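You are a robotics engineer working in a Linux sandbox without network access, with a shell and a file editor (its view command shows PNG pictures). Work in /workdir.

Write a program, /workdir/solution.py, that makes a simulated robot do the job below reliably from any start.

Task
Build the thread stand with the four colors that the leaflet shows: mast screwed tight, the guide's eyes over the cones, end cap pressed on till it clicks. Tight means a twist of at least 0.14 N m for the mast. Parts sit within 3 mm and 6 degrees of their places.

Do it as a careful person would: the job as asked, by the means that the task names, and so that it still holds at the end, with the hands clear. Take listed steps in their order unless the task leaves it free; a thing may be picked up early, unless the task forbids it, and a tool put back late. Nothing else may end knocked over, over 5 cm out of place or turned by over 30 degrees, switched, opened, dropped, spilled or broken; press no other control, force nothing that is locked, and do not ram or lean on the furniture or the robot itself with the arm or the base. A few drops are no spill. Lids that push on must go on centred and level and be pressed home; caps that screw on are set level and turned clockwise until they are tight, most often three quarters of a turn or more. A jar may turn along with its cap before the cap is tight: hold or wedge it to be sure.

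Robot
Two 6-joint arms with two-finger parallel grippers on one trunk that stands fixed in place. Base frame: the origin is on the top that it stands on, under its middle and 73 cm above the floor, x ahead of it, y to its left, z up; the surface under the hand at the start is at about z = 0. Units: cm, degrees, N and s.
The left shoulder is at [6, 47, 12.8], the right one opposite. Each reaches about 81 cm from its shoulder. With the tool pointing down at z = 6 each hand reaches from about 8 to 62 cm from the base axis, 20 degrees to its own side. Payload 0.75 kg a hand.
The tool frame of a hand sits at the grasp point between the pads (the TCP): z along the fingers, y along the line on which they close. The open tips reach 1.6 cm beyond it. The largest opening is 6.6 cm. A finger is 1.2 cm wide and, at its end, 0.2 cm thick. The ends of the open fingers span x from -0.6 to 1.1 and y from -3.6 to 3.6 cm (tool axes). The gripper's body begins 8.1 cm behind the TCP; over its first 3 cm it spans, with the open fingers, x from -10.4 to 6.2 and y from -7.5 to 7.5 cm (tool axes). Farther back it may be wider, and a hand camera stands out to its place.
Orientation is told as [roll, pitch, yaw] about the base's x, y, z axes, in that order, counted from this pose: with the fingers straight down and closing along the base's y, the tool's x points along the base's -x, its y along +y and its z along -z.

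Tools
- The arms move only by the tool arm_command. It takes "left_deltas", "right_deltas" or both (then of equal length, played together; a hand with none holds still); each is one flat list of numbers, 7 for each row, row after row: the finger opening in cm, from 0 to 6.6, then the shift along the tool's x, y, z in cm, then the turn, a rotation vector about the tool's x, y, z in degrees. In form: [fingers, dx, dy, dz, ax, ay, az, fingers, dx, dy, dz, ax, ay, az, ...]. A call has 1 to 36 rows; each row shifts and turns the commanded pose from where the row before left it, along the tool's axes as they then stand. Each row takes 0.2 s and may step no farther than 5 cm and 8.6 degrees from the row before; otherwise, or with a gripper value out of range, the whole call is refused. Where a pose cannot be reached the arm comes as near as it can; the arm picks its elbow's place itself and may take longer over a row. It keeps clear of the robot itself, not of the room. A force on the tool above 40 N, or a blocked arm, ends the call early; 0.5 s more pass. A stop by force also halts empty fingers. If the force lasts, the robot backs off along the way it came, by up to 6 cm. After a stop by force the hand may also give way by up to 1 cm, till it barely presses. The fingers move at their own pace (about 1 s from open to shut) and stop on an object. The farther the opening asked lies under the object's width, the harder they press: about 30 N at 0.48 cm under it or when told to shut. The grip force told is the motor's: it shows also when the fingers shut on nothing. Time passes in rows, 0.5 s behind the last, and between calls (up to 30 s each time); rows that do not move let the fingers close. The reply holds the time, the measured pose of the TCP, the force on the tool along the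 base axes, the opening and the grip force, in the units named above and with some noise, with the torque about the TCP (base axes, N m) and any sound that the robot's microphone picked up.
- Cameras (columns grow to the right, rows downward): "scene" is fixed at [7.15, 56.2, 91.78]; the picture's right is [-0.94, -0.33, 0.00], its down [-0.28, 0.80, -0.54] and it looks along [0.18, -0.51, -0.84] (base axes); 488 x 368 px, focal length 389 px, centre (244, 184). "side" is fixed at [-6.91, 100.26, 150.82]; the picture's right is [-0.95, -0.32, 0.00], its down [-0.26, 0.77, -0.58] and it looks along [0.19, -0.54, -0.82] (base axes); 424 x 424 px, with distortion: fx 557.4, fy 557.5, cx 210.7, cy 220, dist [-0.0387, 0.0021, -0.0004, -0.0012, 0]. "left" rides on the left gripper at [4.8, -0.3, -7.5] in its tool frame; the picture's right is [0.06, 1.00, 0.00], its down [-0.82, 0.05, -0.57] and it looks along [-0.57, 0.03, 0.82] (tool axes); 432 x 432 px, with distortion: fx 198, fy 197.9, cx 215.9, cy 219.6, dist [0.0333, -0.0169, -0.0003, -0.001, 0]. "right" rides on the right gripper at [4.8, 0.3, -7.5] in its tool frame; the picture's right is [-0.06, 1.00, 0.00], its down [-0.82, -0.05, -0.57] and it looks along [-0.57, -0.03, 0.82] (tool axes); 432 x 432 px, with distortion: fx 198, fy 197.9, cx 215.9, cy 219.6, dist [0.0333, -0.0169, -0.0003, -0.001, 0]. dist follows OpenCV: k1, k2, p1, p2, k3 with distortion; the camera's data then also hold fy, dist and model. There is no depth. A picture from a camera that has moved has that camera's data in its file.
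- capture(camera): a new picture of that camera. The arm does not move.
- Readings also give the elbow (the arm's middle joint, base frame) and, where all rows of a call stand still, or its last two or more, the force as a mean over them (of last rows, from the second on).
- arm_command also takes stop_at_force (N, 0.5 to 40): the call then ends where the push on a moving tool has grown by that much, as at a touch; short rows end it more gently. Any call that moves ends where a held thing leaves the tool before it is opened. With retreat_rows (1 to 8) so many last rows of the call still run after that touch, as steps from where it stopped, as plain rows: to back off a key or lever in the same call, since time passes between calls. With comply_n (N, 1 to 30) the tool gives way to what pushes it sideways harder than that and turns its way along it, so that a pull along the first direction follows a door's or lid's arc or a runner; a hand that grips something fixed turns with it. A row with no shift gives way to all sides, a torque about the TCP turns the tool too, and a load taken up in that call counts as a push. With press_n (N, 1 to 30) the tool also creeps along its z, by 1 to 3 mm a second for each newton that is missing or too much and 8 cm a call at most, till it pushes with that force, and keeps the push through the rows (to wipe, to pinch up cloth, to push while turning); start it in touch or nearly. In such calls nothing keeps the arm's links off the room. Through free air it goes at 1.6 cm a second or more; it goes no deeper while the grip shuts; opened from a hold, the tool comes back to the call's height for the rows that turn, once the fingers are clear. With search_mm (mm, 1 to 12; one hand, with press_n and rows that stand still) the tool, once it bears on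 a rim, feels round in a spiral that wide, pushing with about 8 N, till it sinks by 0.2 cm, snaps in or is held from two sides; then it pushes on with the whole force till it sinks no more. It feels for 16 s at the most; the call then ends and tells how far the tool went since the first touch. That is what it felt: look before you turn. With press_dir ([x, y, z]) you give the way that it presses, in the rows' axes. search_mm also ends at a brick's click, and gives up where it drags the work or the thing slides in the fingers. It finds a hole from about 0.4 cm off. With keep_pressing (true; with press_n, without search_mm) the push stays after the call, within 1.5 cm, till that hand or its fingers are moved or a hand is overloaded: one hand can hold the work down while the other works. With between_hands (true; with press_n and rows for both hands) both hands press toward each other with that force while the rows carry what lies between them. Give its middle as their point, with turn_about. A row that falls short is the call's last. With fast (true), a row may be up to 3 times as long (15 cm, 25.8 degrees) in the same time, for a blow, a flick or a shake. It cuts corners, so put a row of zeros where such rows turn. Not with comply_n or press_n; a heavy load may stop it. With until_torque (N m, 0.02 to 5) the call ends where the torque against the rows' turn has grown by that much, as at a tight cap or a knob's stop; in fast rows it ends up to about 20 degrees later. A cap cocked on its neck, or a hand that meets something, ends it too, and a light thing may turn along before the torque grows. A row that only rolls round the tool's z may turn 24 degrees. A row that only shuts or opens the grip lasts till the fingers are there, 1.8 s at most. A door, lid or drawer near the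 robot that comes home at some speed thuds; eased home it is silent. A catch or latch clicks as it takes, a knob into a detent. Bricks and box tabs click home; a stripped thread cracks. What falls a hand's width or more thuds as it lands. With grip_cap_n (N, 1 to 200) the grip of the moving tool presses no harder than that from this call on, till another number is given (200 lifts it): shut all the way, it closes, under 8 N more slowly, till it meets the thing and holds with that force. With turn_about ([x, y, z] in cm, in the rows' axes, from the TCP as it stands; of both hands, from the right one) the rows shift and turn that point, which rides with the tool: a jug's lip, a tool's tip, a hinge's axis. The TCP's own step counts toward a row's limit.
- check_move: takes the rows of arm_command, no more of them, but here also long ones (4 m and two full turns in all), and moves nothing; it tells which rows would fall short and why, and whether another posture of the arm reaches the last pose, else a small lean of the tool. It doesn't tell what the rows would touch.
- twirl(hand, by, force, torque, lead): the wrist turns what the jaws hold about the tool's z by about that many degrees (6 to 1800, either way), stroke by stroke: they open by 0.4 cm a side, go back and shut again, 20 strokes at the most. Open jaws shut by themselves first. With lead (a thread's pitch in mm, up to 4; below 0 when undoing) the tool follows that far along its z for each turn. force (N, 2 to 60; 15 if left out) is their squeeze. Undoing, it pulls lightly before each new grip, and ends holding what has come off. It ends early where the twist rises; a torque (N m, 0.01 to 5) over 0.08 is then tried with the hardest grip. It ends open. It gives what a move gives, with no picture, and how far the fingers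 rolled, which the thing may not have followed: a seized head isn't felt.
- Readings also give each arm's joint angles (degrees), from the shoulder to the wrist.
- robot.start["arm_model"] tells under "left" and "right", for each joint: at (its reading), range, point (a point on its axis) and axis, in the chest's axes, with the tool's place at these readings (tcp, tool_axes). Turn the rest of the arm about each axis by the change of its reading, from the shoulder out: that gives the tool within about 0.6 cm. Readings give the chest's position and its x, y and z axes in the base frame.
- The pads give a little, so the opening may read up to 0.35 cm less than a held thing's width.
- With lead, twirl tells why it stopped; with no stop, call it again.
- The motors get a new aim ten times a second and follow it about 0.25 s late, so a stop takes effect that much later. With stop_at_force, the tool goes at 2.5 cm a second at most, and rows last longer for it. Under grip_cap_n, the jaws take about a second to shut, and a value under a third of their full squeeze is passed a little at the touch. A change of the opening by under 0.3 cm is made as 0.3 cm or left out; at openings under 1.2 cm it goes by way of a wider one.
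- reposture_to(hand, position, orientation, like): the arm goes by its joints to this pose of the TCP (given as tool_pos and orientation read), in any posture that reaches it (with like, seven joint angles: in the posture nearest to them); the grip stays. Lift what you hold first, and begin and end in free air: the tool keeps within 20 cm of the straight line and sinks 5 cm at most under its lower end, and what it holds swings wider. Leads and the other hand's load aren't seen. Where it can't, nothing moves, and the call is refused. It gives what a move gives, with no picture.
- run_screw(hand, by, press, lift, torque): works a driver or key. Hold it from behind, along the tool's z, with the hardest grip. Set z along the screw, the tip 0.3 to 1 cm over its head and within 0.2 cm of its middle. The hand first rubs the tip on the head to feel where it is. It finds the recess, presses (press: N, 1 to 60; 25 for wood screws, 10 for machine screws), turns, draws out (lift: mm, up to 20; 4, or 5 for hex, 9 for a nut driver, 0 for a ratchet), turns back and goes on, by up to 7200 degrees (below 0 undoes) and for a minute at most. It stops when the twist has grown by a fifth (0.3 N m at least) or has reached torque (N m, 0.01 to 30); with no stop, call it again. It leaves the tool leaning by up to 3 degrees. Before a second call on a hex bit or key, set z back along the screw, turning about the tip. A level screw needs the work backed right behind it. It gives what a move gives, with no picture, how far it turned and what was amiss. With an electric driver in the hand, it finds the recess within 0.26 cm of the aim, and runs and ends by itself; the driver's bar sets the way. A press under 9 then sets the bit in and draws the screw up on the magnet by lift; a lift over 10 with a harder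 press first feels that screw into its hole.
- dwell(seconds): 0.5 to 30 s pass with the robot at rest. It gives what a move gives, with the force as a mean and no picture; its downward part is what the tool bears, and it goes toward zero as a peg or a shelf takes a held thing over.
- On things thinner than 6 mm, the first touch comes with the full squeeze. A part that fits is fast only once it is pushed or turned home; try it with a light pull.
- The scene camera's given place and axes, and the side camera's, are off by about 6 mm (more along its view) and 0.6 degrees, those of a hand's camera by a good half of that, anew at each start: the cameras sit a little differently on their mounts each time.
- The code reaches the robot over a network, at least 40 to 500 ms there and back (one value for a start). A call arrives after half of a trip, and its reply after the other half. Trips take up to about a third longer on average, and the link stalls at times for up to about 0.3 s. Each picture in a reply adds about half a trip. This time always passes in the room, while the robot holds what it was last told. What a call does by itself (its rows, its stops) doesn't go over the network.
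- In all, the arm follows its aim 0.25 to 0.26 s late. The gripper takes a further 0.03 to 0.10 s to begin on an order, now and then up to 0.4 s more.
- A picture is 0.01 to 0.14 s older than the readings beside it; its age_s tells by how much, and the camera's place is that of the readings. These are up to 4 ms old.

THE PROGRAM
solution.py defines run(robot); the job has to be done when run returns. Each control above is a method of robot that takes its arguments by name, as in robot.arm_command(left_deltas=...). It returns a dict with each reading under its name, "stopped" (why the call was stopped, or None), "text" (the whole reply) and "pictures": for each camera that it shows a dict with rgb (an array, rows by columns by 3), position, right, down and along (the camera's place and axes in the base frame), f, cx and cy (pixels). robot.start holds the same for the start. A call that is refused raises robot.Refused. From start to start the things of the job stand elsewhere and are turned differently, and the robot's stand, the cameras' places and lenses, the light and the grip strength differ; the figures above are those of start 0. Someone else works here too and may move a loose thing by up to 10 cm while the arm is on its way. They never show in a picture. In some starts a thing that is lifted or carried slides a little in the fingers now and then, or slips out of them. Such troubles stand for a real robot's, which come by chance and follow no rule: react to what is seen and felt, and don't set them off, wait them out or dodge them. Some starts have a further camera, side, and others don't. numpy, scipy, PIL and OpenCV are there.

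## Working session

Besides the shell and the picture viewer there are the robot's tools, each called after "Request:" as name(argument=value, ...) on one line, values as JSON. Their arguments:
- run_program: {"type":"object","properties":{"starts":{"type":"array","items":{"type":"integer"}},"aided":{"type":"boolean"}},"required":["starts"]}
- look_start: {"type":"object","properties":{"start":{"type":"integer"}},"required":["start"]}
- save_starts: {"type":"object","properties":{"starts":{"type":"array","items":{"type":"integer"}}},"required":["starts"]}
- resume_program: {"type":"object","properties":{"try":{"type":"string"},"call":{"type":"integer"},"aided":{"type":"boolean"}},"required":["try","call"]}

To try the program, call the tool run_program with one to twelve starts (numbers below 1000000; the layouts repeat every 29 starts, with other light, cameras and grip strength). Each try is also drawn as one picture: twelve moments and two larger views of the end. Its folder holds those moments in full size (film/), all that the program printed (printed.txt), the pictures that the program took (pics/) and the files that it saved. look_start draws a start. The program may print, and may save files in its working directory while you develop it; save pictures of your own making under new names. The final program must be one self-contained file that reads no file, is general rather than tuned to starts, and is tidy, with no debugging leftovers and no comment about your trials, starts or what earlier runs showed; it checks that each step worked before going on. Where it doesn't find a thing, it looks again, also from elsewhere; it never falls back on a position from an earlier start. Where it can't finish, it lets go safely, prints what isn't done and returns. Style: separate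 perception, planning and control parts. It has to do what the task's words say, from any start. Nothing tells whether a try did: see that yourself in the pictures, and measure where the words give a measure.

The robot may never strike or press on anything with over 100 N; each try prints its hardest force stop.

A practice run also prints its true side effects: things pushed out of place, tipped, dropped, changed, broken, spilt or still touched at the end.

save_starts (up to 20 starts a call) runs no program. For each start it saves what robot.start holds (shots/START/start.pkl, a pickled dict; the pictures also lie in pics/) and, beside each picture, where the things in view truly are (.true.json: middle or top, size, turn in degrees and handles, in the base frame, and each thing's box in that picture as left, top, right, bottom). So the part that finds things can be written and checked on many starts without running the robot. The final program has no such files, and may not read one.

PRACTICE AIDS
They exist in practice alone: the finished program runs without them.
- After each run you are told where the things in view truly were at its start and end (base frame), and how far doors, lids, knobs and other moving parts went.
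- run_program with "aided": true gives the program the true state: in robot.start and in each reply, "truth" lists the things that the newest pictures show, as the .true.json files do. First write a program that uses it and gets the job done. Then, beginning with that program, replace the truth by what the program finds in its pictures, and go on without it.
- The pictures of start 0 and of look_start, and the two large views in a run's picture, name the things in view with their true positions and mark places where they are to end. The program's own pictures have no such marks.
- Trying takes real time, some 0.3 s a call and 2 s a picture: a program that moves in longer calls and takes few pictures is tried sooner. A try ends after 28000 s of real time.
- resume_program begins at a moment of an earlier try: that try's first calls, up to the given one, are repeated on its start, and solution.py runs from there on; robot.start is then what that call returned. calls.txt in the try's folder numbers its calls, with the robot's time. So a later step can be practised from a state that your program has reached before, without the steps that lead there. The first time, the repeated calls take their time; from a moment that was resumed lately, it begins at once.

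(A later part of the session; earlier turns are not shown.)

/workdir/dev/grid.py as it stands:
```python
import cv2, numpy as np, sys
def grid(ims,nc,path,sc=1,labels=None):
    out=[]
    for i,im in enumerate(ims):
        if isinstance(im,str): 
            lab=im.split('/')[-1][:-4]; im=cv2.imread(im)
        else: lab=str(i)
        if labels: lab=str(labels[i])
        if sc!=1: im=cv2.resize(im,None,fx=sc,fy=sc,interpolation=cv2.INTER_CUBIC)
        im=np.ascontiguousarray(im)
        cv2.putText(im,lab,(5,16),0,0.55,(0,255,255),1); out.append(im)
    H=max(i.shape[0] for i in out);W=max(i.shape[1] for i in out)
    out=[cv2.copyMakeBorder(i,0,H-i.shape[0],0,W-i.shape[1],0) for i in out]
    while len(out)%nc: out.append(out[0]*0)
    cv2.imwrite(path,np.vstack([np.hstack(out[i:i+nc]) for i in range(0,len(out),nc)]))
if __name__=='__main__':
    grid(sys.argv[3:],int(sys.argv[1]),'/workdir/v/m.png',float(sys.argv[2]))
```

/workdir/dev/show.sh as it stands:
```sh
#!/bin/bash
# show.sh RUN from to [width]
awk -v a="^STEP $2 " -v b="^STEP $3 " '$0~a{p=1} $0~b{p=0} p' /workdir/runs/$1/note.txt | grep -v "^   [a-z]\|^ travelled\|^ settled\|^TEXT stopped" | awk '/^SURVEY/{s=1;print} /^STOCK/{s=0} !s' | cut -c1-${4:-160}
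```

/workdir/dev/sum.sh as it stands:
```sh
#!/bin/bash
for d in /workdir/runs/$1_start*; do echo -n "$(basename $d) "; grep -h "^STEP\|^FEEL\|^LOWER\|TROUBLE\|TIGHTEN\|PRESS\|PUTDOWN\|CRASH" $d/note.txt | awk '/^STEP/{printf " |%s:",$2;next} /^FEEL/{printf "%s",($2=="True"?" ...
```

```bash
cd /workdir && cp final_candidate3.py solution.py && dev/sum.sh 072; dev/show.sh 072_start195 10 11 190 | grep -v "^  #" | head -150
```

```text
072_start195  |0:+ |1:+ |2:+ |3:>+ |4:+ |5:+ |6:+ |7:+ |8:--+TFTFTFTFTFTFTFTFTT |9:!!>+ |10:--------------------!-----+!>-+L>>>>-+-PT CALLS 1173 MB 271 cpu 107.91
      1 TROUBLE the thread guide is not where it was ['do', 'fit', 'fetch', 'pick']
      1 TROUBLE there is no thread guide that can be brought to its seat ['persist', 'do', 'fit', 'fetch', 'grasp']
      1 TROUBLE the end cap does not go onto its pin ['persist', 'do', 'fit', 'insert']
      1 TROUBLE the end cap is not where it was put ['do', 'fit', 'insert', 'release']
072_start205  |0:+ |1:+ |2:+ |3:-+ |4:>!+ |5:+ |6:+ |7:+ |8:-+TT |9:+ |10:+-PT CALLS 461 MB 271 cpu 59.5
      1 TROUBLE the blue cone is no longer where it was ['pick', 'look', 'check']
STEP 10 end cap MB 271
INSPECTED p[33.73 40.3   0.89] t0.0/-152 y0.0
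PICK end cap left lean 30 p[33.73 40.3   0.89] t0.0/-152 y0.0 q [   3.   17.  114.   16.   76. -156.]
 refit end cap v130 1 p[33.69 40.29  0.9 ] t0.0/-167 y0.0 moved [-0.04 -0.01  0.01] 0.96/43 
 load v131 slid [ 0.05 -0.03 -0.08] turned [-0.26 -1.09  0.13] 0.86/30   g2.13
INSERT left q [59. 25. 51.  5. 74. -9.]
 load v132 slid [-0.01 -0.04  0.14] turned [ 0.05  0.34 -0.05] 0.79/27 WIDE  g2.13
 refit base v132 1 p[30.36 -3.12  0.9 ] t0.0/-127 y-90.4 moved [-0.04  0.06 -0.  ] 0.74/28 0.73/27 
 refit thread guide v132 1 p[34.05 -3.17 23.81] t5.1/-177 y-90.8 moved [-0.17 -0.01  0.05] 0.95/245 
FEEL False off [-0.   -0.01] h [ 0.29  0.19  0.29  0.18  0.04  0.12 -0.16 -0.24 -0.24 -0.23] side [0.1  0.12 0.17 0.05 0.13 0.04 0.06 0.01 0.06 0.05] Fz 1.6
 load v133 slid [-0.    0.01  0.07] turned [-0.02  0.26 -0.02] 0.80/28 WIDE  g2.13
 refit base v133 1 p[30.37 -3.16  0.9 ] t0.0/-144 y-90.5 moved [ 0.01 -0.04  0.  ] 0.95/38 
 refit thread guide v133 1 p[34.06 -3.19 23.75] t4.6/-172 y-90.8 moved [-0.    0.03 -0.06] 0.97/272 
FEEL False off [-0.01 -0.02] h [ 0.6   0.47  0.47  0.05 -0.01 -0.09 -0.23 -0.22 -0.22] side [0.11 0.14 0.1  0.05 0.08 0.02 0.03 0.03 0.01] Fz 2.6
 load v134 slid [-0.03  0.01  0.  ] turned [ 0.21 -0.02 -0.09] 0.74/26 WIDE  g2.13
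 refit base v134 1 p[30.37 -3.13  0.9 ] t0.0/-138 y-90.4 moved [-0.    0.03 -0.  ] 0.95/39 
 refit thread guide v134 1 p[34.05 -3.19 23.76] t5.0/-165 y-90.8 moved [-0.   -0.03  0.01] 0.89/253 
AIMED [0.04 0.12 0.  ]
FEEL False off [0.09 0.09] h [ 0.63  0.61  0.49  0.4   0.18  0.11 -0.02 -0.23 -0.24 -0.24] side [0.06 0.01 0.03 0.03 0.12 0.12 0.05 0.13 0.12 0.12] Fz 9.8
 load v135 slid [-0.04  0.02  0.07] turned [ 0.09  0.47 -0.04] 0.71/24 WIDE  g2.13
 refit base v135 1 p[30.34 -3.14  0.9 ] t0.0/-108 y-90.3 moved [-0.03 -0.01 -0.  ] 0.95/38 
 refit thread guide v135 1 p[34.05 -3.19 23.76] t4.5/-176 y-90.7 moved [ 0.02  0.   -0.  ] 0.96/267 
AIMED [-0.12  0.04  0.  ]
FEEL False off [-0.   -0.01] h [ 0.71  0.61  0.66  0.23  0.18  0.07 -0.09 -0.28 -0.28 -0.28] side [0.16 0.11 0.06 0.13 0.12 0.14 0.1  0.01 0.11 0.08] Fz 2.8
 load v136 slid [-0.09  0.03  0.16] turned [-0.17  1.04  0.07] 0.71/24 WIDE  g2.13
 refit base v136 1 p[30.38 -3.11  0.9 ] t0.0/-132 y-90.4 moved [ 0.04  0.03 -0.  ] 0.84/36 
 refit thread guide v136 1 p[34.07 -3.2  23.75] t4.7/-176 y-90.7 moved [-0.01 -0.04 -0.01] 0.96/261 
AIMED [ 0.12 -0.12  0.  ]
FEEL False off [-0.21  0.01] h [ 0.74  0.71  0.13  0.13  0.11 -0.13 -0.22 -0.3  -0.43 -0.44] side [0.08 0.07 0.16 0.01 0.16 0.07 0.21 0.12 0.09 0.08] Fz -0.7
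 load v137 slid [-0.04 -0.02  0.08] turned [0.01 0.94 0.06] 0.77/27   g2.13
 refit base v137 1 p[30.37 -3.1   0.9 ] t0.0/72 y-90.4 moved [-0.01  0.   -0.  ] 0.95/35 
 refit thread guide v137 1 p[34.05 -3.19 23.76] t3.7/-173 y-90.7 moved [-0.02  0.    0.01] 0.94/250 
AIMED [ 0.16 -0.08  0.  ]
FEEL False off [-0.06  0.11] h [ 0.83  0.65  0.25  0.1   0.15  0.06 -0.15 -0.23 -0.47 -0.47 -0.45] side [0.16 0.08 0.11 0.03 0.11 0.11 0.1  0.03 0.12 0.06 0.08] Fz 2.6
 load v138 slid [-0.05 -0.02  0.  ] turned [ 0.13  0.62 -0.04] 0.91/31   g2.13
 refit base v138 1 p[30.43 -3.01  0.9 ] t0.0/-96 y-90.4 moved [ 0.06  0.09 -0.  ] 0.94/32 
 refit thread guide v138 1 p[34.06 -3.21 23.76] t4.4/-177 y-90.7 moved [-0.05 -0.11  0.  ] 0.97/260 
AIMED [ 0.16 -0.16  0.  ]
FEEL False off [ 0.03 -0.02] h [ 0.74  0.71  0.65  0.04 -0.29 -0.21 -0.41 -0.45 -0.44] side [0.17 0.05 0.05 0.06 0.08 0.09 0.03 0.04 0.05] Fz 3.6
 load v139 slid [-0.    0.02  0.03] turned [-0.11  0.44  0.08] 0.86/30   g2.13
 refit base v139 1 p[30.41 -3.05  0.9 ] t0.0/-100 y-90.5 moved [-0.01 -0.04 -0.  ] 0.97/35 
 refit thread guide v139 1 p[34.06 -3.2  23.76] t4.3/-177 y-90.7 moved [ 0.02  0.05 -0.  ] 0.96/265 
AIMED [-0.12  0.2   0.  ]
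FEEL False off [-0.05  0.01] h [ 0.92  0.9   0.32  0.16 -0.01 -0.12 -0.36 -0.46 -0.46 -0.46] side [0.01 0.05 0.1  0.03 0.03 0.04 0.03 0.05 0.03 0.04] Fz 6.4
 load v140 slid [ 0.02 -0.02 -0.03] turned [-0.09 -0.33  0.1 ] 0.89/31   g2.13
 refit base v140 1 p[30.38 -3.08  0.9 ] t0.0/-102 y-90.4 moved [-0.04 -0.03 -0.  ] 0.86/36 
 refit thread guide v140 1 p[34.05 -3.21 23.76] t4.0/-175 y-90.7 moved [0.03 0.02 0.01] 0.91/250 
AIMED [-0.08 -0.24  0.  ]
FEEL False off [-0.01  0.01] h [ 1.03  0.81  0.17  0.22 -0.03 -0.12 -0.43 -0.42 -0.45] side [0.05 0.19 0.16 0.09 0.09 0.1  0.01 0.04 0.09] Fz 5.0
 load v141 slid [-0.02  0.   -0.02] turned [ 0.13  0.21 -0.08] 0.91/31   g2.13
 refit base v141 1 p[30.4  -3.05  0.9 ] t0.0/76 y-90.4 moved [0.03 0.03 0.  ] 0.95/37 
 refit thread guide v141 1 p[34.06 -3.2  23.75] t3.8/-173 y-90.6 moved [-0.03 -0.03 -0.01] 0.91/248 
AIMED [0.24 0.04 0.  ]
FEEL False off [-0.05  0.04] h [ 0.72  0.29  0.25  0.16  0.29  0.06 -0.08 -0.1  -0.44 -0.42 -0.43] side [0.13 0.06 0.07 0.24 0.08 0.12 0.06 0.08 0.06 0.09 0.08] Fz 0.2
 load v142 slid [-0.01  0.02  0.03] turned [-0.15  0.3   0.15] 0.86/30   g2.13
 refit base v142 1 p[30.4  -3.07  0.9 ] t0.0/-102 y-90.5 moved [-0.   -0.02 -0.  ] 0.97/36 
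 refit thread guide v142 1 p[34.06 -3.21 23.76] t4.0/-175 y-90.7 moved [0.   0.02 0.  ] 0.92/256 
AIMED [-0.28 -0.04  0.  ]
FEEL False off [ 0.1  -0.01] h [ 0.93  0.7   0.4   0.3   0.11 -0.37 -0.43 -0.48 -0.47] side [0.09 0.06 0.09 0.07 0.05 0.1  0.01 0.03 0.04] Fz 4.8
 load v143 slid [-0.01 -0.02 -0.05] turned [ 0.22 -0.35 -0.1 ] 0.88/30   g2.13
 refit base v143 1 p[30.38 -3.05  0.9 ] t0.0/73 y-90.3 moved [-0.02  0.02  0.  ] 0.85/34 
 refit thread guide v143 1 p[34.06 -3.19 23.77] t4.0/-175 y-90.6 moved [ 0.02 -0.02  0.01] 0.90/247 
AIMED [-0.04  0.28  0.  ]
FEEL False off [-0.13  0.01] h [ 0.86  0.76  0.24  0.19  0.06 -0.31 -0.42 -0.41 -0.41] side [0.13 0.07 0.06 0.02 0.1  0.16 0.13 0.08 0.06] Fz 4.3
 load v144 slid [0.03 0.   0.02] turned [-0.1   0.2   0.04] 0.82/28   g2.13
 refit base v144 1 p[30.39 -3.02  0.9 ] t0.0/-100 y-90.3 moved [ 0.    0.03 -0.  ] 0.97/36 
 refit thread guide v144 1 p[34.06 -3.2  23.75] t4.2/-173 y-90.7 moved [ 0.   -0.04 -0.02] 0.94/271 
AIMED [ 0.08 -0.28  0.  ]
FEEL False off [0.02 0.07] h [0.88 0.72 0.38 0.12 0.29 0.24 0.14 0.07 0.06] side [0.14 0.06 0.2  0.16 0.16 0.11 0.07 0.07 0.08] Fz 1.6
 load v145 slid [ 0.02 -0.01  0.  ] turned [-0.11  0.02  0.09] 0.89/32   g2.13
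 refit base v145 1 p[30.34 -3.18  0.9 ] t0.0/77 y-90.4 moved [-0.05 -0.15  0.  ] 0.98/42 
 refit thread guide v145 1 p[34.04 -3.21 23.73] t3.9/-174 y-90.6 moved [ 0.03  0.15 -0.02] 0.92/246 
AIMED [0.32 0.   0.  ]
FEEL False off [-0.06  0.02] h [ 0.33  0.24  0.25  0.19  0.18 -0.17 -0.44 -0.41 -0.41] side [0.07 0.19 0.07 0.09 0.07 0.03 0.07 0.2  0.16] Fz 4.5
 load v146 slid [-0.05  0.02  0.  ] turned [ 0.15  0.   -0.08] 0.88/30   g2.13
 refit base v146 1 p[30.44 -3.02  0.9 ] t0.0/-94 y-90.5 moved [ 0.09  0.15 -0.  ] 0.94/33 
 refit thread guide v146 1 p[34.06 -3.2  23.76] t4.0/-175 y-90.6 moved [-0.08 -0.14  0.03] 0.91/248 
AIMED [-0.36 -0.04  0.  ]
FEEL False off [-0.01 -0.  ] h [ 0.64  0.55  0.5   0.15  0.   -0.03 -0.13 -0.4  -0.45 -0.45] side [0.09 0.05 0.14 0.13 0.08 0.06 0.1  0.01 0.04 0.03] Fz 1.7
 load v147 slid [ 0.01 -0.01 -0.01] turned [ 0.08 -0.22  0.02] 0.88/30   g2.13
 refit base v147 1 p[30.43 -3.09  0.9 ] t0.0/80 y-90.6 moved [-0.   -0.06  0.  ] 0.82/37 
 refit thread guide v147 1 p[34.05 -3.2  23.77] t4.4/-178 y-90.6 moved [-0.    0.08  0.01] 0.94/257 
AIMED [0.04 0.28 0.  ]
FEEL False off [-0.05  0.06] h [ 0.61  0.56  0.56 -0.   -0.07 -0.19 -0.42 -0.42 -0.44] side [0.07 0.05 0.03 0.05 0.03 0.07 0.08 0.05 0.02] Fz 4.4
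 load v148 slid [0.02 0.02 0.02] turned [ 0.07 -0.04  0.02] 0.89/31   g2.13
 refit base v148 1 p[30.41 -2.96  0.9 ] t0.0/-94 y-90.2 moved [-0.02  0.12 -0.  ] 0.94/33 
 refit thread guide v148 1 p[34.06 -3.19 23.76] t5.3/179 y-90.6 moved [ 0.03 -0.14 -0.01] 0.91/253 
AIMED [-0.08 -0.36  0.  ]
FEEL False off [0.06 0.08] h [ 0.78  0.65  0.15 -0.06 -0.12 -0.24 -0.43 -0.42 -0.44] side [0.1  0.04 0.09 0.06 0.04 0.21 0.1  0.08 0.07] Fz 3.9
 load v149 slid [-0.01 -0.03 -0.01] turned [-0.04  0.19  0.12] 0.88/30   g2.13
 refit base v149 1 p[30.44 -2.93  0.9 ] t0.0/-101 y-90.4 moved [ 0.02  0.04 -0.  ] 0.83/35 
 refit thread guide v149 1 p[34.04 -3.18 23.76] t3.8/-174 y-90.6 moved [-0.04 -0.02  0.01] 0.89/242 
AIMED [ 0.36 -0.12  0.  ]
FEEL False off [-0.06  0.07] h [ 0.78  0.78  0.44  0.28 -0.01 -0.19 -0.45 -0.44 -0.44] side [0.09 0.06 0.08 0.08 0.18 0.07 0.09 0.03 0.04] Fz 4.0
 load v150 slid [-0.02  0.02  0.02] turned [ 0.27 -0.06 -0.17] 0.88/30   g2.13
 refit base v150 1 p[30.42 -3.    0.9 ] t0.0/-96 y-90.3 moved [-0.02 -0.07 -0.  ] 0.94/33 
 refit thread guide v150 1 p[34.05 -3.2  23.75] t4.0/-175 y-90.6 moved [ 0.03  0.04 -0.02] 0.91/249 
AIMED [-0.28 -0.28  0.  ]
FEEL False off [-0.07  0.09] h [ 0.89  0.66  0.28  0.26  0.26 -0.17 -0.05] side [0.14 0.02 0.18 0.02 0.06 0.11 0.17] Fz 3.1
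 load v151 slid [ 0.03  0.03 -0.05] turned [-0.03 -0.08  0.11] 0.88/29   g2.13
 refit base v151 1 p[30.42 -2.97  0.9 ] t0.0/70 y-90.4 moved [0.01 0.03 0.  ] 0.84/37 
 refit thread guide v151 1 p[34.05 -3.16 23.76] t4.3/-176 y-90.6 moved [-0.    0.02  0.01] 0.94/252 
AIMED [0.24 0.32 0.  ]
FEEL False off [-0.07  0.03] h [ 0.81  0.67  0.44  0.19  0.05 -0.14 -0.25 -0.33 -0.45 -0.45] side [0.09 0.09 0.23 0.02 0.18 0.1  0.07 0.12 0.08 0.07] Fz 3.9
TROUBLE the end cap does not go onto its pin ['persist', 'do', 'fit', 'outer', 'insert']
 load v152 slid [-0.02 -0.04  0.02] turned [0.11 0.01 0.01] 0.85/29   g2.13
SURVEY 0
STOCK 14 board [35.04 -3.18 -0.34] 
INSERT left q [61. 21. 59. -1. 66.  1.]
 load v161 slid [ 0.02 -0.   -0.02] turned [-0.12 -0.3   0.12] 0.76/26   g2.13
 refit base v161 1 p[30.33 -3.14  0.92] t0.0/-103 y-90.1 moved [-0.07  0.05 -0.  ] 0.90/44 
 refit thread guide v161 1 p[34.05 -3.16 23.8 ] t5.1/-180 y-90.5 moved [0.09 0.16 0.03] 0.96/247 
FEEL False off [-0.02  0.03] h [ 0.49  0.38  0.32  0.15  0.03 -0.07 -0.29 -0.5  -0.5  -0.48] side [0.11 0.07 0.09 0.2  0.22 0.08 0.08 0.04 0.04 0.07] Fz 5.0
 load v162 slid [-0.02 -0.02  0.03] turned [0.04 0.   0.04] 0.79/27   g2.13
 refit base v162 1 p[30.39 -3.08  0.92] t0.0/-102 y-90.5 moved [ 0.06  0.06 -0.  ] 0.92/47 
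 refit thread guide v162 1 p[34.03 -3.15 23.79] t3.9/-173 y-90.4 moved [-0.08 -0.03 -0.02] 0.91/243 
AIMED [ 0.04 -0.04  0.  ]
FEEL False off [ 0.02 -0.04] h [ 0.78  0.66  0.43  0.35 -0.28 -0.35 -0.49 -0.48 -0.49] side [0.05 0.05 0.04 0.06 0.08 0.09 0.04 0.02 0.03] Fz 9.6
 load v163 slid [-0.    0.03  0.  ] turned [-0.07 -0.08  0.04] 0.76/26   g2.13
 refit base v163 1 p[30.38 -3.07  0.92] t0.0/90 y-90.4 moved [-0.01  0.    0.  ] 0.94/50 
 refit thread guide v163 1 p[34.06 -3.17 23.8 ] t5.4/179 y-90.4 moved [ 0.04 -0.03  0.01] 0.91/242 
AIMED [-0.08  0.04  0.  ]
FEEL False off [-0.03  0.02] h [ 0.55  0.28  0.43  0.39  0.35 -0.23 -0.48 -0.46 -0.48] side [0.03 0.14 0.08 0.03 0.02 0.09 0.04 0.1  0.14] Fz 6.4
 load v164 slid [ 0.07 -0.03  0.  ] turned [ 0.03 -0.01  0.07] 0.79/27   g2.13
 refit base v164 1 p[30.34 -3.1   0.92] t0.0/-111 y-90.3 moved [-0.04 -0.03  0.  ] 0.96/52 
 refit thread guide v164 1 p[34.04 -3.17 23.79] t6.2/175 y-90.4 moved [ 0.02  0.02 -0.01] 0.90/237 
AIMED [0.12 0.08 0.  ]
FEEL False off [-0.05  0.02] h [ 0.78  0.44  0.31  0.03  0.11  0.03 -0.27 -0.29 -0.28] side [0.08 0.06 0.19 0.03 0.21 0.05 0.06 0.06 0.04] Fz 2.7
 load v165 slid [-0.03  0.03 -0.02] turned [ 0.02 -0.15  0.03] 0.79/27   g2.13
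 refit base v165 1 p[30.41 -3.06  0.92] t0.0/-110 y-90.4 moved [0.07 0.04 0.  ] 0.92/46 
 refit thread guide v165 1 p[34.06 -3.16 23.79] t5.8/178 y-90.4 moved [-0.04 -0.02  0.  ] 0.91/241 
AIMED [-0.08 -0.16  0.  ]
FEEL False off [-0.02  0.09] h [ 0.91  0.65  0.16  0.25  0.13  0.02 -0.01 -0.11 -0.47 -0.46 -0.47] side [0.07 0.21 0.14 0.15 0.09 0.03 0.03 0.03 0.09 0.04 0.1 ] Fz 3.8
 load v166 slid [ 0.01 -0.02  0.03] turned [-0.04 -0.07  0.1 ] 0.78/28   g2.13
 refit base v166 1 p[30.38 -3.08  0.92] t0.0/-155 y-90.3 moved [-0.03 -0.02  0.  ] 0.96/51 
 refit thread guide v166 1 p[34.06 -3.18 23.78] t5.9/177 y-90.4 moved [ 0.03 -0.01 -0.01] 0.89/236 
AIMED [ 0.2  -0.08  0.  ]
FEEL True off [-0.07 -0.03] h [ 0.52  0.4   0.48  0.25  0.25  0.2  -0.18 -0.39 -0.51] side [0.05 0.14 0.04 0.12 0.04 0.07 0.08 0.07 0.04] Fz 1.3
 load v167 slid [-0.    0.02 -0.04] turned [ 0.02 -0.17 -0.01] 0.71/20 WIDE  g2.13
 load v168 slid [-0.   -0.01 -0.01] turned [ 0.08 -0.07 -0.02] 0.76/22   g2.13
LOWER True [-0.14 -0.27  0.67] F [ 4.7 -9.4  7.5]
EASE True [-0.16 -0.25  0.7 ] F [-1.7  2.3 -2.3] elbow 58.05
TEXT heard: thud
 refit end cap v169 1 p[33.92 -3.17 25.18] t0.0/40 y90.2 moved [0. 0. 0.] 0.16/5 0.19/6 FAILED
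TROUBLE the end cap is not where it was put ['do', 'fit', 'outer', 'insert', 'release']
SURVEY 1
STOCK 15 board [35.05 -3.18 -0.34] 
INSPECTED p[36.38 29.21  2.  ] t90.0/-153 y-148.4
PICK end cap left lean 55 p[36.38 29.21  2.  ] t90.0/-153 y-148.4 q [ 52.   8. 130. -51.  47. -64.]
 refit end cap v189 1 p[36.41 29.2   2.  ] t90.0/-154 y-148.4 moved [ 0.03 -0.    0.  ] 0.98/43 
```

```bash
cd /workdir && ls dev src && grep -n "CAP\b\|CAP_\|sheen\|SHEEN" solution.py | head -60; for d in runs/06[89]_start* runs/07[02]_start* runs/058_start*; do [ -f $d/note.txt ] && awk -v n=$(basename $d) '/^STEP 10/{p=1} p&&/^PICK/{l=$4" "$6} p&&/^FEEL False/{m++} p&&/^LOWER/{printf "%s %s misses %d %s\n",n,l,m,$0; m=0} p&&/^TROUBLE/{print n, $0}' $d/note.txt | cut -c1-130; done
```

```text
dev:
G.py
J.py
P.py
S.py
board.py
build.py
cachecal.py
capx.py
cell0.py
dbg.py
dbg2.py
drop.py
dry.py
e1.py
e2.py
e3.py
e4.py
e5.py
e6.py
e7.py
e8.py
ecommon.py
exp1.py
exp2.py
exp3.py
exp_joint.py
fake.py
gaps.py
geo.py
grid.py
gridfit.py
guides.pkl
kin.py
leaf0.py
mont.py
n.sh
only.py
plot.py
poses.pkl
probe_lib.py
rec.py
rec_old.py
shapefit.py
sheet.py
show.sh
showcaps.py
sum.sh
t1.py
t10.py
t100.py
t101.py
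t102.py
t103.py
t104.py
t105.py
t106.py
t107.py
t109.py
t11.py
t110.py
t111.py
t112.py
t113.py
t114.py
t115.py
t116.py
t12.py
t120.py
t121.py
t122.py
t123.py
t124.py
t125.py
t126.py
t127.py
t128.py
t129.py
t13.py
t130.py
t131.py
t132.py
t133.py
t134.py
t14.py
t140.py
t141.py
t142.py
t143.py
t144.py
t15.py
t16.py
t17.py
t18.py
t19.py
t2.py
t20.py
t21.py
t22.py
t23.py
t24.py
t25.py
t26.py
t27.py
t28.py
t29.py
t3.py
t30.py
t31.py
t32.py
t33.py
t4.py
t40.py
t41.py
t42.py
t43.py
t44.py
t45.py
t46.py
t47.py
t48.py
t49.py
t5.py
t50.py
t51.py
t52.py
t53.py
t54.py
t55.py
t6.py
t60.py
t61.py
t62.py
t63.py
t64.py
t65.py
t66.py
t67.py
t7.py
t70.py
t71.py
t72.py
t73.py
t74.py
t75.py
t76.py
t77.py
t78.py
t79.py
t8.py
t80.py
t81.py
t82.py
t83.py
t84.py
t85.py
t9.py
t90.py
t91.py
t92.py
t93.py
t94.py
t95.py
t96.py
t97.py
t98.py
t99.py
truth.py
truthparts.py
turns.py

src:
00_head.py
10_geometry.py
20_models.py
30_camera.py
40_fit.py
50_find.py
55_room.py
60_space.py
65_plan.py
70_control.py
80_worker.py
85_job.py
90_run.py
322:CAP_HEIGHT = 2.0
323:CAP = Shape("end cap", [lathe((1.1, 0.0), (1.1, 1.65), (0.75, 1.86), (0.2, CAP_HEIGHT))], ("black", "slate", "sheen"),
413:    """Likelihood of each material for the pixels of a balanced picture. On top of these comes "sheen":
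428:    odds["sheen"] = (odds["table"] + odds["beige"] + odds["yellow"]) * mirroring
1123:             HOLDER: 4, GUIDE: 1, CAP: 1}
1263:            self.place(part, unsunk(views[0], CAP, fit.pose, self.board) if part.shape is CAP else fit.pose)
1532:    CAP: Handling(round_holds(1.0, 2.1, (0, 10, 20, 30, -55, 55), 1.05), 1.15, 0.16, 38, 22,
1540:DOME_HOLDS = [Hold(tool_pose(UP * CAP_HEIGHT, yaw, lean) @ Pose((-1.1, 0, -1.6)), 0.0)
1575:        return (np.hypot(*at.p[:2]) < 0.45 + wobble and -0.9 < at.p[2] < (0.8 if self.shape is CAP else 0.45)
1585:               Step(CAP, UP * HUB_HEIGHT, GUIDE, mast + UP * COLLAR[1])])
2321:        if step.shape is CAP:
2322:            self.inspect(self.room.one(CAP))
2424:        cap, up = room.one(CAP), room.one(BASE).pose.axis
2434:        self.feel(arm, hold.pose.local(UP * CAP_HEIGHT), tool, up, 0.3)
2471:        elif step.shape is CAP:
068_start161 left 20 misses 0 LOWER True [ 0.02 -0.02  0.11] F [ 4.8 -5.8  2.3]
068_start170 left 30 misses 1 LOWER True [0.02 0.08 0.28] F [ 7.8 -9.2  8. ]
068_start173 left 20 misses 0 LOWER True [ 0.02 -0.1   0.05] F [  8.3 -13.4  10.1]
068_start177 right 10 misses 0 LOWER True [0.   0.01 0.09] F [ 6.2 11.5  5.2]
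068_start179 left 10 misses 1 LOWER True [ 0.04 -0.02  0.23] F [ 4.4 -9.   5.8]
068_start25 left 30 misses 0 LOWER True [-0.03  0.08  0.15] F [  5.6 -10.7   6.4]
070_start164 left 10 misses 1 LOWER True [ 0.03  0.02 -0.04] F [  3.3 -12.8   6.3]
070_start166 right 20 misses 0 LOWER True [ 0.11  0.03 -0.09] F [ 6.5 10.3  5.9]
070_start190 left 20 misses 0 LOWER True [ 0.1  -0.1   0.17] F [ 5.8 -9.9  4.1]
072_start195 TROUBLE the end cap does not go onto its pin ['persist', 'do', 'fit', 'outer', 'insert']
072_start195 left 30 misses 25 LOWER True [-0.14 -0.27  0.67] F [ 4.7 -9.4  7.5]
072_start195 TROUBLE the end cap is not where it was put ['do', 'fit', 'outer', 'insert', 'release']
072_start195 right 20 misses 1 LOWER False [0.03 0.09 1.4 ] F [ 7.4 10.9  6.7]
072_start195 right 20 misses 1 LOWER True [-0.12 -0.01 -0.13] F [ 6.1 10.6  6.5]
072_start205 left 0 misses 0 LOWER True [0.   0.11 0.05] F [ 5.6 -9.3  4.9]
```

```bash
cd /workdir && dev/show.sh 072_start195 10 11 190 | grep -v "^  #" | sed -n 150,260p
```

```text
 refit end cap v189 1 p[36.41 29.2   2.  ] t90.0/-154 y-148.4 moved [ 0.03 -0.    0.  ] 0.98/43 
 load v190 slid [ 0.01 -0.04  0.03] turned [ 0.41 -1.62 -0.71] 0.89/31   g2.07
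PUTDOWN left p[ 14.01 -14.72   2.12] t144.0/-88 y87.8
 load v191 slid [ 0.02 -0.03  0.08] turned [ 0.04 -1.07 -0.19] 0.91/31   g2.07
 refit end cap v192 1 p[ 14.07 -14.47   0.01] t0.5/70 y-88.2 moved [0.07 0.68 0.01] 0.75/36 0.98/45 
INSPECTED p[ 14.05 -14.66   0.01] t0.0/-90 y-0.0
PICK end cap right lean 20 p[ 14.05 -14.66   0.01] t0.0/-90 y-0.0 q [ 69.   2. 135.  25.  29. -57.]
 refit end cap v196 1 p[ 14.02 -14.66   0.  ] t0.0/-72 y-0.0 moved [-0.03  0.01 -0.01] 0.98/46 
 load v197 slid [-0.06  0.    0.05] turned [-0.12 -0.49  0.04] 0.97/34   g2.11
INSERT right q [ 53.  23.  52.  12.  89. -34.]
 load v198 slid [-0.03 -0.01  0.01] turned [-0.08 -0.21  0.06] 0.86/30   g2.11
 refit base v198 1 p[30.43 -3.15  0.92] t0.0/-29 y-89.9 moved [0.03 0.05 0.  ] 0.98/43 
 refit thread guide v198 1 p[34.25 -3.12 23.75] t4.2/-179 y-90.6 moved [ 0.13  0.1  -0.04] 0.91/213 
FEEL False off [0.   0.03] h [0.95 0.83 0.37 0.15 0.09 0.14 0.1  0.06] side [0.1  0.11 0.13 0.22 0.16 0.03 0.02 0.1 ] Fz -1.0
 load v199 slid [-0.   -0.    0.01] turned [-0.05  0.16 -0.05] 0.77/27   g2.11
 refit base v199 1 p[30.42 -3.08  0.92] t0.0/-28 y-90.1 moved [-0.02  0.07  0.  ] 0.98/45 
 refit thread guide v199 1 p[34.24 -3.1  23.73] t3.8/179 y-90.4 moved [ 0.01 -0.04 -0.02] 0.91/201 
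AIMED [ 0.   -0.04  0.  ]
FEEL True off [0.   0.06] h [ 1.06  0.57  0.56  0.26 -0.25 -0.32 -0.44 -0.57] side [0.15 0.13 0.11 0.09 0.04 0.06 0.02 0.03] Fz 3.5
 load v200 slid [ 0.04  0.01 -0.  ] turned [-0.04 -0.55 -0.01] 0.97/31   g2.11
 load v201 slid [1.73 0.02 0.88] turned [  0.03 -99.05   0.11] 0.96/25 WIDE  g2.11
LOWER False [0.03 0.09 1.4 ] F [ 7.4 10.9  6.7]
 load v202 slid [ 0.53 -0.    0.59] turned [ -0.05 -80.38  -0.  ] 0.81/29 WIDE  g2.11
 refit base v202 1 p[30.42 -3.12  0.93] t0.0/-31 y-90.2 moved [-0.   -0.04  0.  ] 0.98/44 
 refit thread guide v202 1 p[34.22 -3.1  23.72] t3.8/-170 y-90.1 moved [-0.02  0.05 -0.  ] 0.93/221 
AIMED [ 0.   -0.12  0.  ]
PUTDOWN right p[41.02 -3.22  3.21] t144.0/121 y122.7
 load v203 slid [-0.19 -0.04  0.2 ] turned [ 0.01 -0.3   0.02] 0.97/34   g2.11
 refit end cap v204 1 p[41.12 -3.9   2.74] t124.4/120 y-141.2 moved [ 0.05 -0.63  0.3 ] 0.64/30 0.68/32 
INSPECTED p[41.26 -4.27  2.46] t108.3/119 y-146.2
PICK end cap right lean 142 p[41.26 -4.27  2.46] t108.3/119 y-146.2 q [ 40.  43.  69.  37.  66. -94.]
 refit end cap v206 1 p[41.22 -4.31  2.46] t108.2/117 y-147.7 moved [-0.04 -0.04  0.  ] 0.89/41 
 load v207 slid [ 0.09  0.03 -0.2 ] turned [ 1.13 -2.04  0.82] 0.94/32   g2.07
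PUTDOWN right p[40.97 -3.8   2.54] t128.9/80 y-99.6
 load v208 slid [0.05 0.02 0.07] turned [ 0.42 -0.17  0.31] 0.62/23 WIDE  g2.07
 refit end cap v209 1 p[41.3  -3.24  2.  ] t89.6/78 y167.8 moved [ 0.29  0.85 -0.27] 0.84/36 
INSPECTED p[41.69 -1.57  1.99] t90.0/-103 y58.0
PICK end cap left lean 110 p[41.69 -1.57  1.99] t90.0/-103 y58.0 q [ 49.  51.  49.  17.  69. -58.]
 refit end cap v211 1 p[41.71 -1.61  2.  ] t90.0/-103 y58.3 moved [ 0.02 -0.04  0.01] 0.90/43 
 load v212 slid [-0.08 -0.02  0.14] turned [-0.06 -0.28 -0.2 ] 0.97/29   g1.96
PUTDOWN left p[44.19  1.38  2.86] t159.8/-100 y79.8
 load v213 slid [-0.04 -0.01  0.01] turned [-0.03 -0.37 -0.24] 0.97/29   g1.96
 refit end cap v214 1 p[44.26  1.87  2.  ] t89.9/-100 y-23.9 moved [0.03 0.15 0.1 ] 0.98/45 
INSPECTED p[44.27  1.84  1.98] t89.9/-101 y-24.9
PICK end cap right lean 55 p[44.27  1.84  1.98] t89.9/-101 y-24.9 q [ 45.  40.  76.  31.  38. -53.]
 refit end cap v217 1 p[44.24  1.85  2.  ] t89.9/-100 y-24.2 moved [-0.03  0.01  0.02] 0.87/40 
 load v218 slid [-0.21  0.03  0.17] turned [ 0.05  1.36 -0.12] 0.81/30   g2.11
PUTDOWN right p[ 41.22 -19.23   3.24] t144.0/-179 y178.7
 load v219 slid [-0.07 -0.    0.07] turned [0.04 0.16 0.08] 0.97/36   g2.11
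 refit end cap v220 1 p[ 41.08 -19.25   0.9 ] t0.0/3 y-178.4 moved [ 0.18 -0.02  0.  ] 0.98/43 
INSPECTED p[ 41.   -19.28   0.89] t0.0/25 y-178.4
PICK end cap right lean 20 p[ 41.   -19.28   0.89] t0.0/25 y-178.4 q [ 35.  16. 111.  12.  34. -28.]
 refit end cap v224 1 p[ 40.99 -19.29   0.9 ] t0.0/-104 y-178.4 moved [-0.02 -0.    0.01] 0.94/44 
 load v225 slid [-0.04 -0.03  0.13] turned [-0.03 -0.5   0.03] 0.95/36   g2.11
INSERT right q [59. 21. 56. -5. 84. 15.]
 load v226 slid [ 0.02 -0.03  0.05] turned [ 0.16 -0.25 -0.07] 0.87/33   g2.11
 refit base v226 1 p[30.43 -3.16  0.93] t0.0/-86 y-90.3 moved [ 0.02 -0.04  0.  ] 0.99/75 
 refit thread guide v226 1 p[34.27 -3.17 23.83] t3.7/180 y-90.0 moved [ 0.03 -0.02  0.1 ] 0.99/260 
FEEL False off [ 0.02 -0.03] h [ 0.74  0.64  0.54  0.34 -0.3  -0.32 -0.36] side [0.12 0.05 0.04 0.02 0.03 0.1  0.07] Fz 1.9
 load v227 slid [-0.03  0.04  0.04] turned [-0.11 -0.03 -0.01] 0.95/35   g2.11
 refit base v227 1 p[30.43 -3.15  0.93] t0.0/-103 y-90.2 moved [0.   0.01 0.  ] 0.99/82 
 refit thread guide v227 1 p[34.27 -3.13 23.87] t4.7/-178 y-90.0 moved [0.   0.02 0.03] 0.98/300 
AIMED [-0.04  0.04  0.  ]
FEEL True off [ 0.1  -0.06] h [ 0.72  0.46  0.37  0.06 -0.01 -0.12 -0.15 -0.3  -0.47 -0.59] side [0.04 0.04 0.02 0.12 0.07 0.08 0.11 0.04 0.11 0.15] Fz -1.3
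 load v228 slid [0.07 0.02 0.13] turned [ 0.03 -0.32 -0.06] 0.97/36   g2.11
 load v229 slid [-0.03 -0.03 -0.16] turned [ 0.09 -0.4  -0.09] 0.97/31   g2.11
LOWER True [-0.12 -0.01 -0.13] F [ 6.1 10.6  6.5]
EASE True [-0.13 -0.05 -0.13] F [4.9 7.6 6.1] elbow 55.3
 refit end cap v230 1 p[34.28 -3.09 25.11] t0.2/159 y171.4 moved [ 0.12  0.05 -0.15] 0.98/46 
 refit base v230 1 p[30.43 -3.15  0.94] t0.0/-180 y-90.2 moved [-0. -0.  0.] 0.99/90 
SEATED end cap p[-0.08  0.1   0.03] t0.2/-111 y-98.3
DOME
 refit end cap v231 1 p[34.27 -3.1  25.03] t0.4/162 y171.4 moved [-0.01 -0.01 -0.08] 0.96/43 
FEEL False off [0.11 0.05] h [1.11 0.71 0.27 0.18 0.04 0.06 0.06] side [0.22 0.07 0.09 0.11 0.12 0.05 0.05] Fz 12.7
TEXT heard: snap
PRESS True
ALIGN
 refit base v232 1 p[30.41 -3.16  0.94] t0.0/-77 y-90.5 moved [-0.02 -0.01  0.  ] 0.99/122 
 refit thread guide v232 1 p[34.07 -3.14 23.83] t1.2/-150 y-89.8 moved [-0.18  0.02 -0.04] 0.94/199 
ALIGNED p[-0.05  3.65 22.89] t1.2/-59 y0.7
CALLS 1173 MB 271 cpu 107.91
```

```bash
cd /workdir && cat dev/build.py; cat dev/t144.py; cat dev/S.py | head -60; for d in runs/0[4-7]*_start*; do [ -f $d/note.txt ] && awk -v n=$(basename $d) '/^STEP 10/{p=1} /^DOME/{p=0} p&&/^PICK/{l=$4" "$6} p&&/^FEEL False/{s=$0; sub(/\] side.*/,"",s); k=split(s,a," "); o=o" "a[k]} p&&/^LOWER/{t=$0; sub(/\] F.*/,"",t); k=split(t,a," "); printf "%s %s miss[%s] %s %s\n",n,l,o,$2,a[k]; o=""}' $d/note.txt; done | cut -c1-120 | tail -75
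```

```text
import glob,sys,pickle,base64
def text(extra=(),pre=''):
    t='\n\n'.join(open(f).read().rstrip('\n')+'\n' for f in sorted(glob.glob('/workdir/src/*.py'))+list(extra)).replace('\n\n\n\n','\n\n\n')
    return t+pre
if __name__=='__main__':
    a=sys.argv[1:]; pre=''
    if a and a[0]=='--state':
        run,name,*at=a[1].split(':'); a=a[2:]
        L=pickle.load(open(glob.glob(f'/workdir/runs/{run}/log.pkl')[0],'rb')); n,s=L['marks'][name]
        if at: n=int(at[0]); s['recover']=True
        pre='\nimport base64\nRESUME=(%d,%r,pickle.loads(base64.b64decode(%r)))\n'%(n,name,base64.b64encode(pickle.dumps(s)).decode()); print('resume call',n, list(L['marks']))
    open('/workdir/solution.py','w').write(text(a,pre))
from S import *
OLD,NEW=("black","slate"),("black","slate","sheen")
class Cal: pass
def room_of(L,parts,board):
    c=Cal(); c.board=board; c.chains={h:Chain(L['start'],h) for h in('left','right')}; r=Room(c); r.parts=parts; return r
for run in sys.argv[1:]:
    L,V=load(run)
    if 'step10' not in L['marks']: continue
    n,s=L['marks']['step10']; parts=unstate(s['parts']); cap=[p for p in parts if p.shape is CAP][0]
    first=[f for f in L['fits'] if f[0]==CAP.name and len(f[1])==1][0][1][0]
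    views=[v for v in V[first-3:first] if v.call>n]; room=room_of(L,[p for p in parts if p is not cap],Pose(*views[-1].board)); res=[]
    floor=np.r_[cap.middle[:2],ground_height(room.board,cap.middle)]
    for m,extra in ((OLD,0),(NEW,0),(NEW,1)):
        CAP.materials=m; start=cap.pose.turned([30,50,0],cap.middle) if extra else cap.pose
        res.append(fit_resting(views,CAP,[start]+[p.shifted(floor) for p in rest_poses(CAP)],room))
    print(run,len(views),' '.join('%.2f/t%d'%(f.share,f.pose.tilt) for f in res),'d%.2f'%np.linalg.norm(res[0].pose(CAP.middle)-res[1].pose(CAP.middle)),end=' ; ',flush=True)
import sys,glob,pickle,time; sys.path.insert(0,'/workdir/dev')
for _f in sorted(glob.glob('/workdir/src/*.py')): exec(compile(open(_f).read(),_f,'exec'))
from grid import grid
np.set_printoptions(suppress=True,linewidth=200,precision=2)
def rpose(st,h): return Pose(st[h+'_tool_pos'],Rotation.from_euler('xyz',st[h+'_orientation'],degrees=True).as_matrix()@TOOL_DOWN)
def probe_views(run):
    L=pickle.load(open(run+'/log.pkl','rb')); st=L[0]['r']; ch={h:Chain(st,h) for h in('left','right')}; V=[]
    for e in L:
        if e['kind']=='cap' and e['c'] in ch:
            h=e['c']; v=View(e['r']['pictures'][h],h,np.array(e['state'][h+'_joint angles'])[Chain.JOINTS],rpose(e['state'],h),e['state'][h+'_opening']); v.balance(np.ones(3)); V.append(v)
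    return ch,V

def shot_views(s):
    st=pickle.load(open(f'/workdir/shots/{s}/start.pkl','rb')); ch={h:Chain(st,h) for h in('left','right')}; V=[]
    for h in ch:
        v=View(st['pictures'][h],h,np.array(st[h+'_joint angles'])[Chain.JOINTS],rpose(st,h),st[h+'_opening']); v.balance(np.ones(3)); V.append(v)
    return ch,V
def bgr(v,sc=1,gain=1):
    im=np.clip(v.colour*gain,0,255).astype(np.uint8)[:,:,::-1].copy()
    return im if sc==1 else cv2.resize(im,None,fx=sc,fy=sc,interpolation=cv2.INTER_CUBIC)
def dots(im,uv,col,sc=1):
    for u in np.reshape(uv,(-1,2)):
        x,y=np.round((u+.5)*sc-.5).astype(int)
        if 0<=x<im.shape[1] and 0<=y<im.shape[0]: im[y:y+1+(sc>1.5),x:x+1+(sc>1.5)]=col
def overlay(v,parts,sc=2,gain=1.3,metal=True):
    im=bgr(v,sc,gain)
    for p in parts:
        P,n=contour(v,[p.pose(x) for x in p.shape.pieces],finger_hulls(v),(),3); dots(im,v.project(P),(255,0,255),sc)
        if metal and p.shape.plain:
            P,n=contour(v,[p.pose(x) for x in p.shape.plain],finger_hulls(v),(),4); dots(im,v.project(P),(255,255,0),sc)
    return im
def zoom(v,parts,at,half=60,n=380,gain=1.3):
    c=v.project(np.array(at,float)); sc=n/2/half
    M=np.array([[sc,0,n/2-c[0]*sc],[0,sc,n/2-c[1]*sc]]); im=cv2.warpAffine(bgr(v,1,gain),M,(n,n),flags=cv2.INTER_CUBIC)
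    for p in parts:
        for pcs,h,col in ((p.shape.pieces,p.shape.holes,(255,0,255)),(p.shape.plain,[],(255,255,0))):
            if pcs: P,_=contour(v,[p.pose(x) for x in pcs],finger_hulls(v)); dots(im,(v.project(P)-c)*sc+n/2,col,1)
    return im
SHAPES={s.name:s for s in INVENTORY}
def unstate(l):
    out=[]
    for n,p,s in l: out.append(Part(SHAPES[n],Pose(*p))); out[-1].seat=s and Pose(*s)
    return out
def pp(p): return 'p%s t%.1f/%.0f y%.1f' % (np.round(p.p, 2), p.tilt, heading(p.axis), p.yaw)
def load(run):
    f=glob.glob(f'/workdir/runs/{run}/log.pkl')[0]; L=pickle.load(open(f,'rb')); V=[]
    for d in L['views']:
        d=dict(d); px=d.pop('rgb',None); v=View.__new__(View); v.__dict__.update(d); v.cache={}; v.carried=unstate(d.get('carried',[])); v.parts=unstate(d.get('parts',[]))
        v.pixels=px if px is not None else cv2.imread(f[:-7]+'v%d.png'%d['index'])
        for k in ('read','pose','tool','read_tool'): setattr(v,k,Pose(*d[k]))
        V.append(v)
    return L,V
def recal(run):
    L,V=load(run); ch={h:Chain(L['start'],h) for h in('left','right')}; C=Calibration(ch); q=C.solve(V); return L,V,C,q
040_start115 left 20 miss[] True -0.06
040_start119 right 10 miss[] True -0.08
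040_start123 left 20 miss[] True -0.04
040_start124 left 10 miss[] True 0.08
040_start125 left 10 miss[] True 0.15
040_start126 left 10 miss[ -0.28] True -0.05
040_start128 left 20 miss[] True 0.23
040_start129 left 10 miss[] True 0.06
040_start130 left 10 miss[] True 0.12
040_start132 left 20 miss[ -0.39 -0.33 -0.22] True 0.
040_start136 left 20 miss[ -0.45 -0.04 -0.25 -0.26] True 0.12
043_start127 left 10 miss[] True 0.01
043_start131 left 0 miss[] True 0.09
043_start133 left 0 miss[] True -0.07
043_start134 left 20 miss[] True 0.11
043_start135 left 10 miss[] True -0.11
043_start137 left 30 miss[ -0.22 -0.37] True 0.2
043_start139 left 0 miss[] True 0.1
043_start140 left 20 miss[ -0.09] True 0.01
043_start141 left 30 miss[] True 0.2
043_start142 left 0 miss[] True 0.11
043_start143 left 20 miss[] True 0.13
043_start144 left 20 miss[] True 0.06
048_start145 left 0 miss[] True -0.12
048_start146 left 10 miss[] True 0.01
048_start147 left 0 miss[] True -0.04
048_start148 right 10 miss[] True 0.04
048_start149 left 20 miss[] True -0.03
048_start150 left 10 miss[] True 0.09
048_start151 left 20 miss[] True 0.11
048_start152 left 20 miss[] True 0.
048_start153 left 10 miss[] True -0.12
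048_start154 left 10 miss[] True -0.08
048_start155 left 10 miss[] True 0.04
048_start156 left 10 miss[] True 0.16
050_start157 left 20 miss[ -0.32] True 0.16
050_start158 left 10 miss[] True 0.02
050_start160 left 0 miss[] True -0.03
050_start161 left 20 miss[] True 0.07
050_start163 left 20 miss[ -0.38] True -0.05
050_start164 left 10 miss[] True -0.12
050_start165 left 20 miss[ -0.47] True 0.08
050_start166 right 20 miss[] True 0.02
050_start168 left 0 miss[] True 0.06
050_start169 left 20 miss[ -0.35 -0.18 -0.34] True 0.18
053_start12 left 20 miss[] True 0.16
053_start18 left 20 miss[ -0.24] True -0.02
053_start21 left 30 miss[] True 0.08
053_start4 left 20 miss[] True -0.12
053_start5 left 10 miss[] True 0.08
053_start9 left 10 miss[ -0.23 -0.18 0. -0.16] True 0.24
056_start11 left 10 miss[] True 0.05
059_start170 left 30 miss[ 0.08 -0.15] True 0.18
059_start179 left 10 miss[] True 0.07
068_start161 left 20 miss[] True 0.11
068_start170 left 30 miss[ 0.04] True 0.28
068_start173 left 20 miss[] True 0.05
068_start177 right 10 miss[] True 0.09
068_start179 left 10 miss[ -0.18] True 0.23
068_start25 left 30 miss[] True 0.15
070_start164 left 10 miss[ -0.49] True -0.04
070_start166 right 20 miss[] True -0.09
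070_start190 left 20 miss[] True 0.17
072_start195 left 30 miss[ -0.23 -0.22 -0.24 -0.28 -0.44 -0.45 -0.44 -0.46 -0.45 -0.43 -0.47 -0.41 0.06 -0.41 -0.45 -0.4
072_start195 right 20 miss[ 0.06] False 1.4
072_start195 right 20 miss[ -0.36] True -0.13
072_start205 left 0 miss[] True 0.05
```

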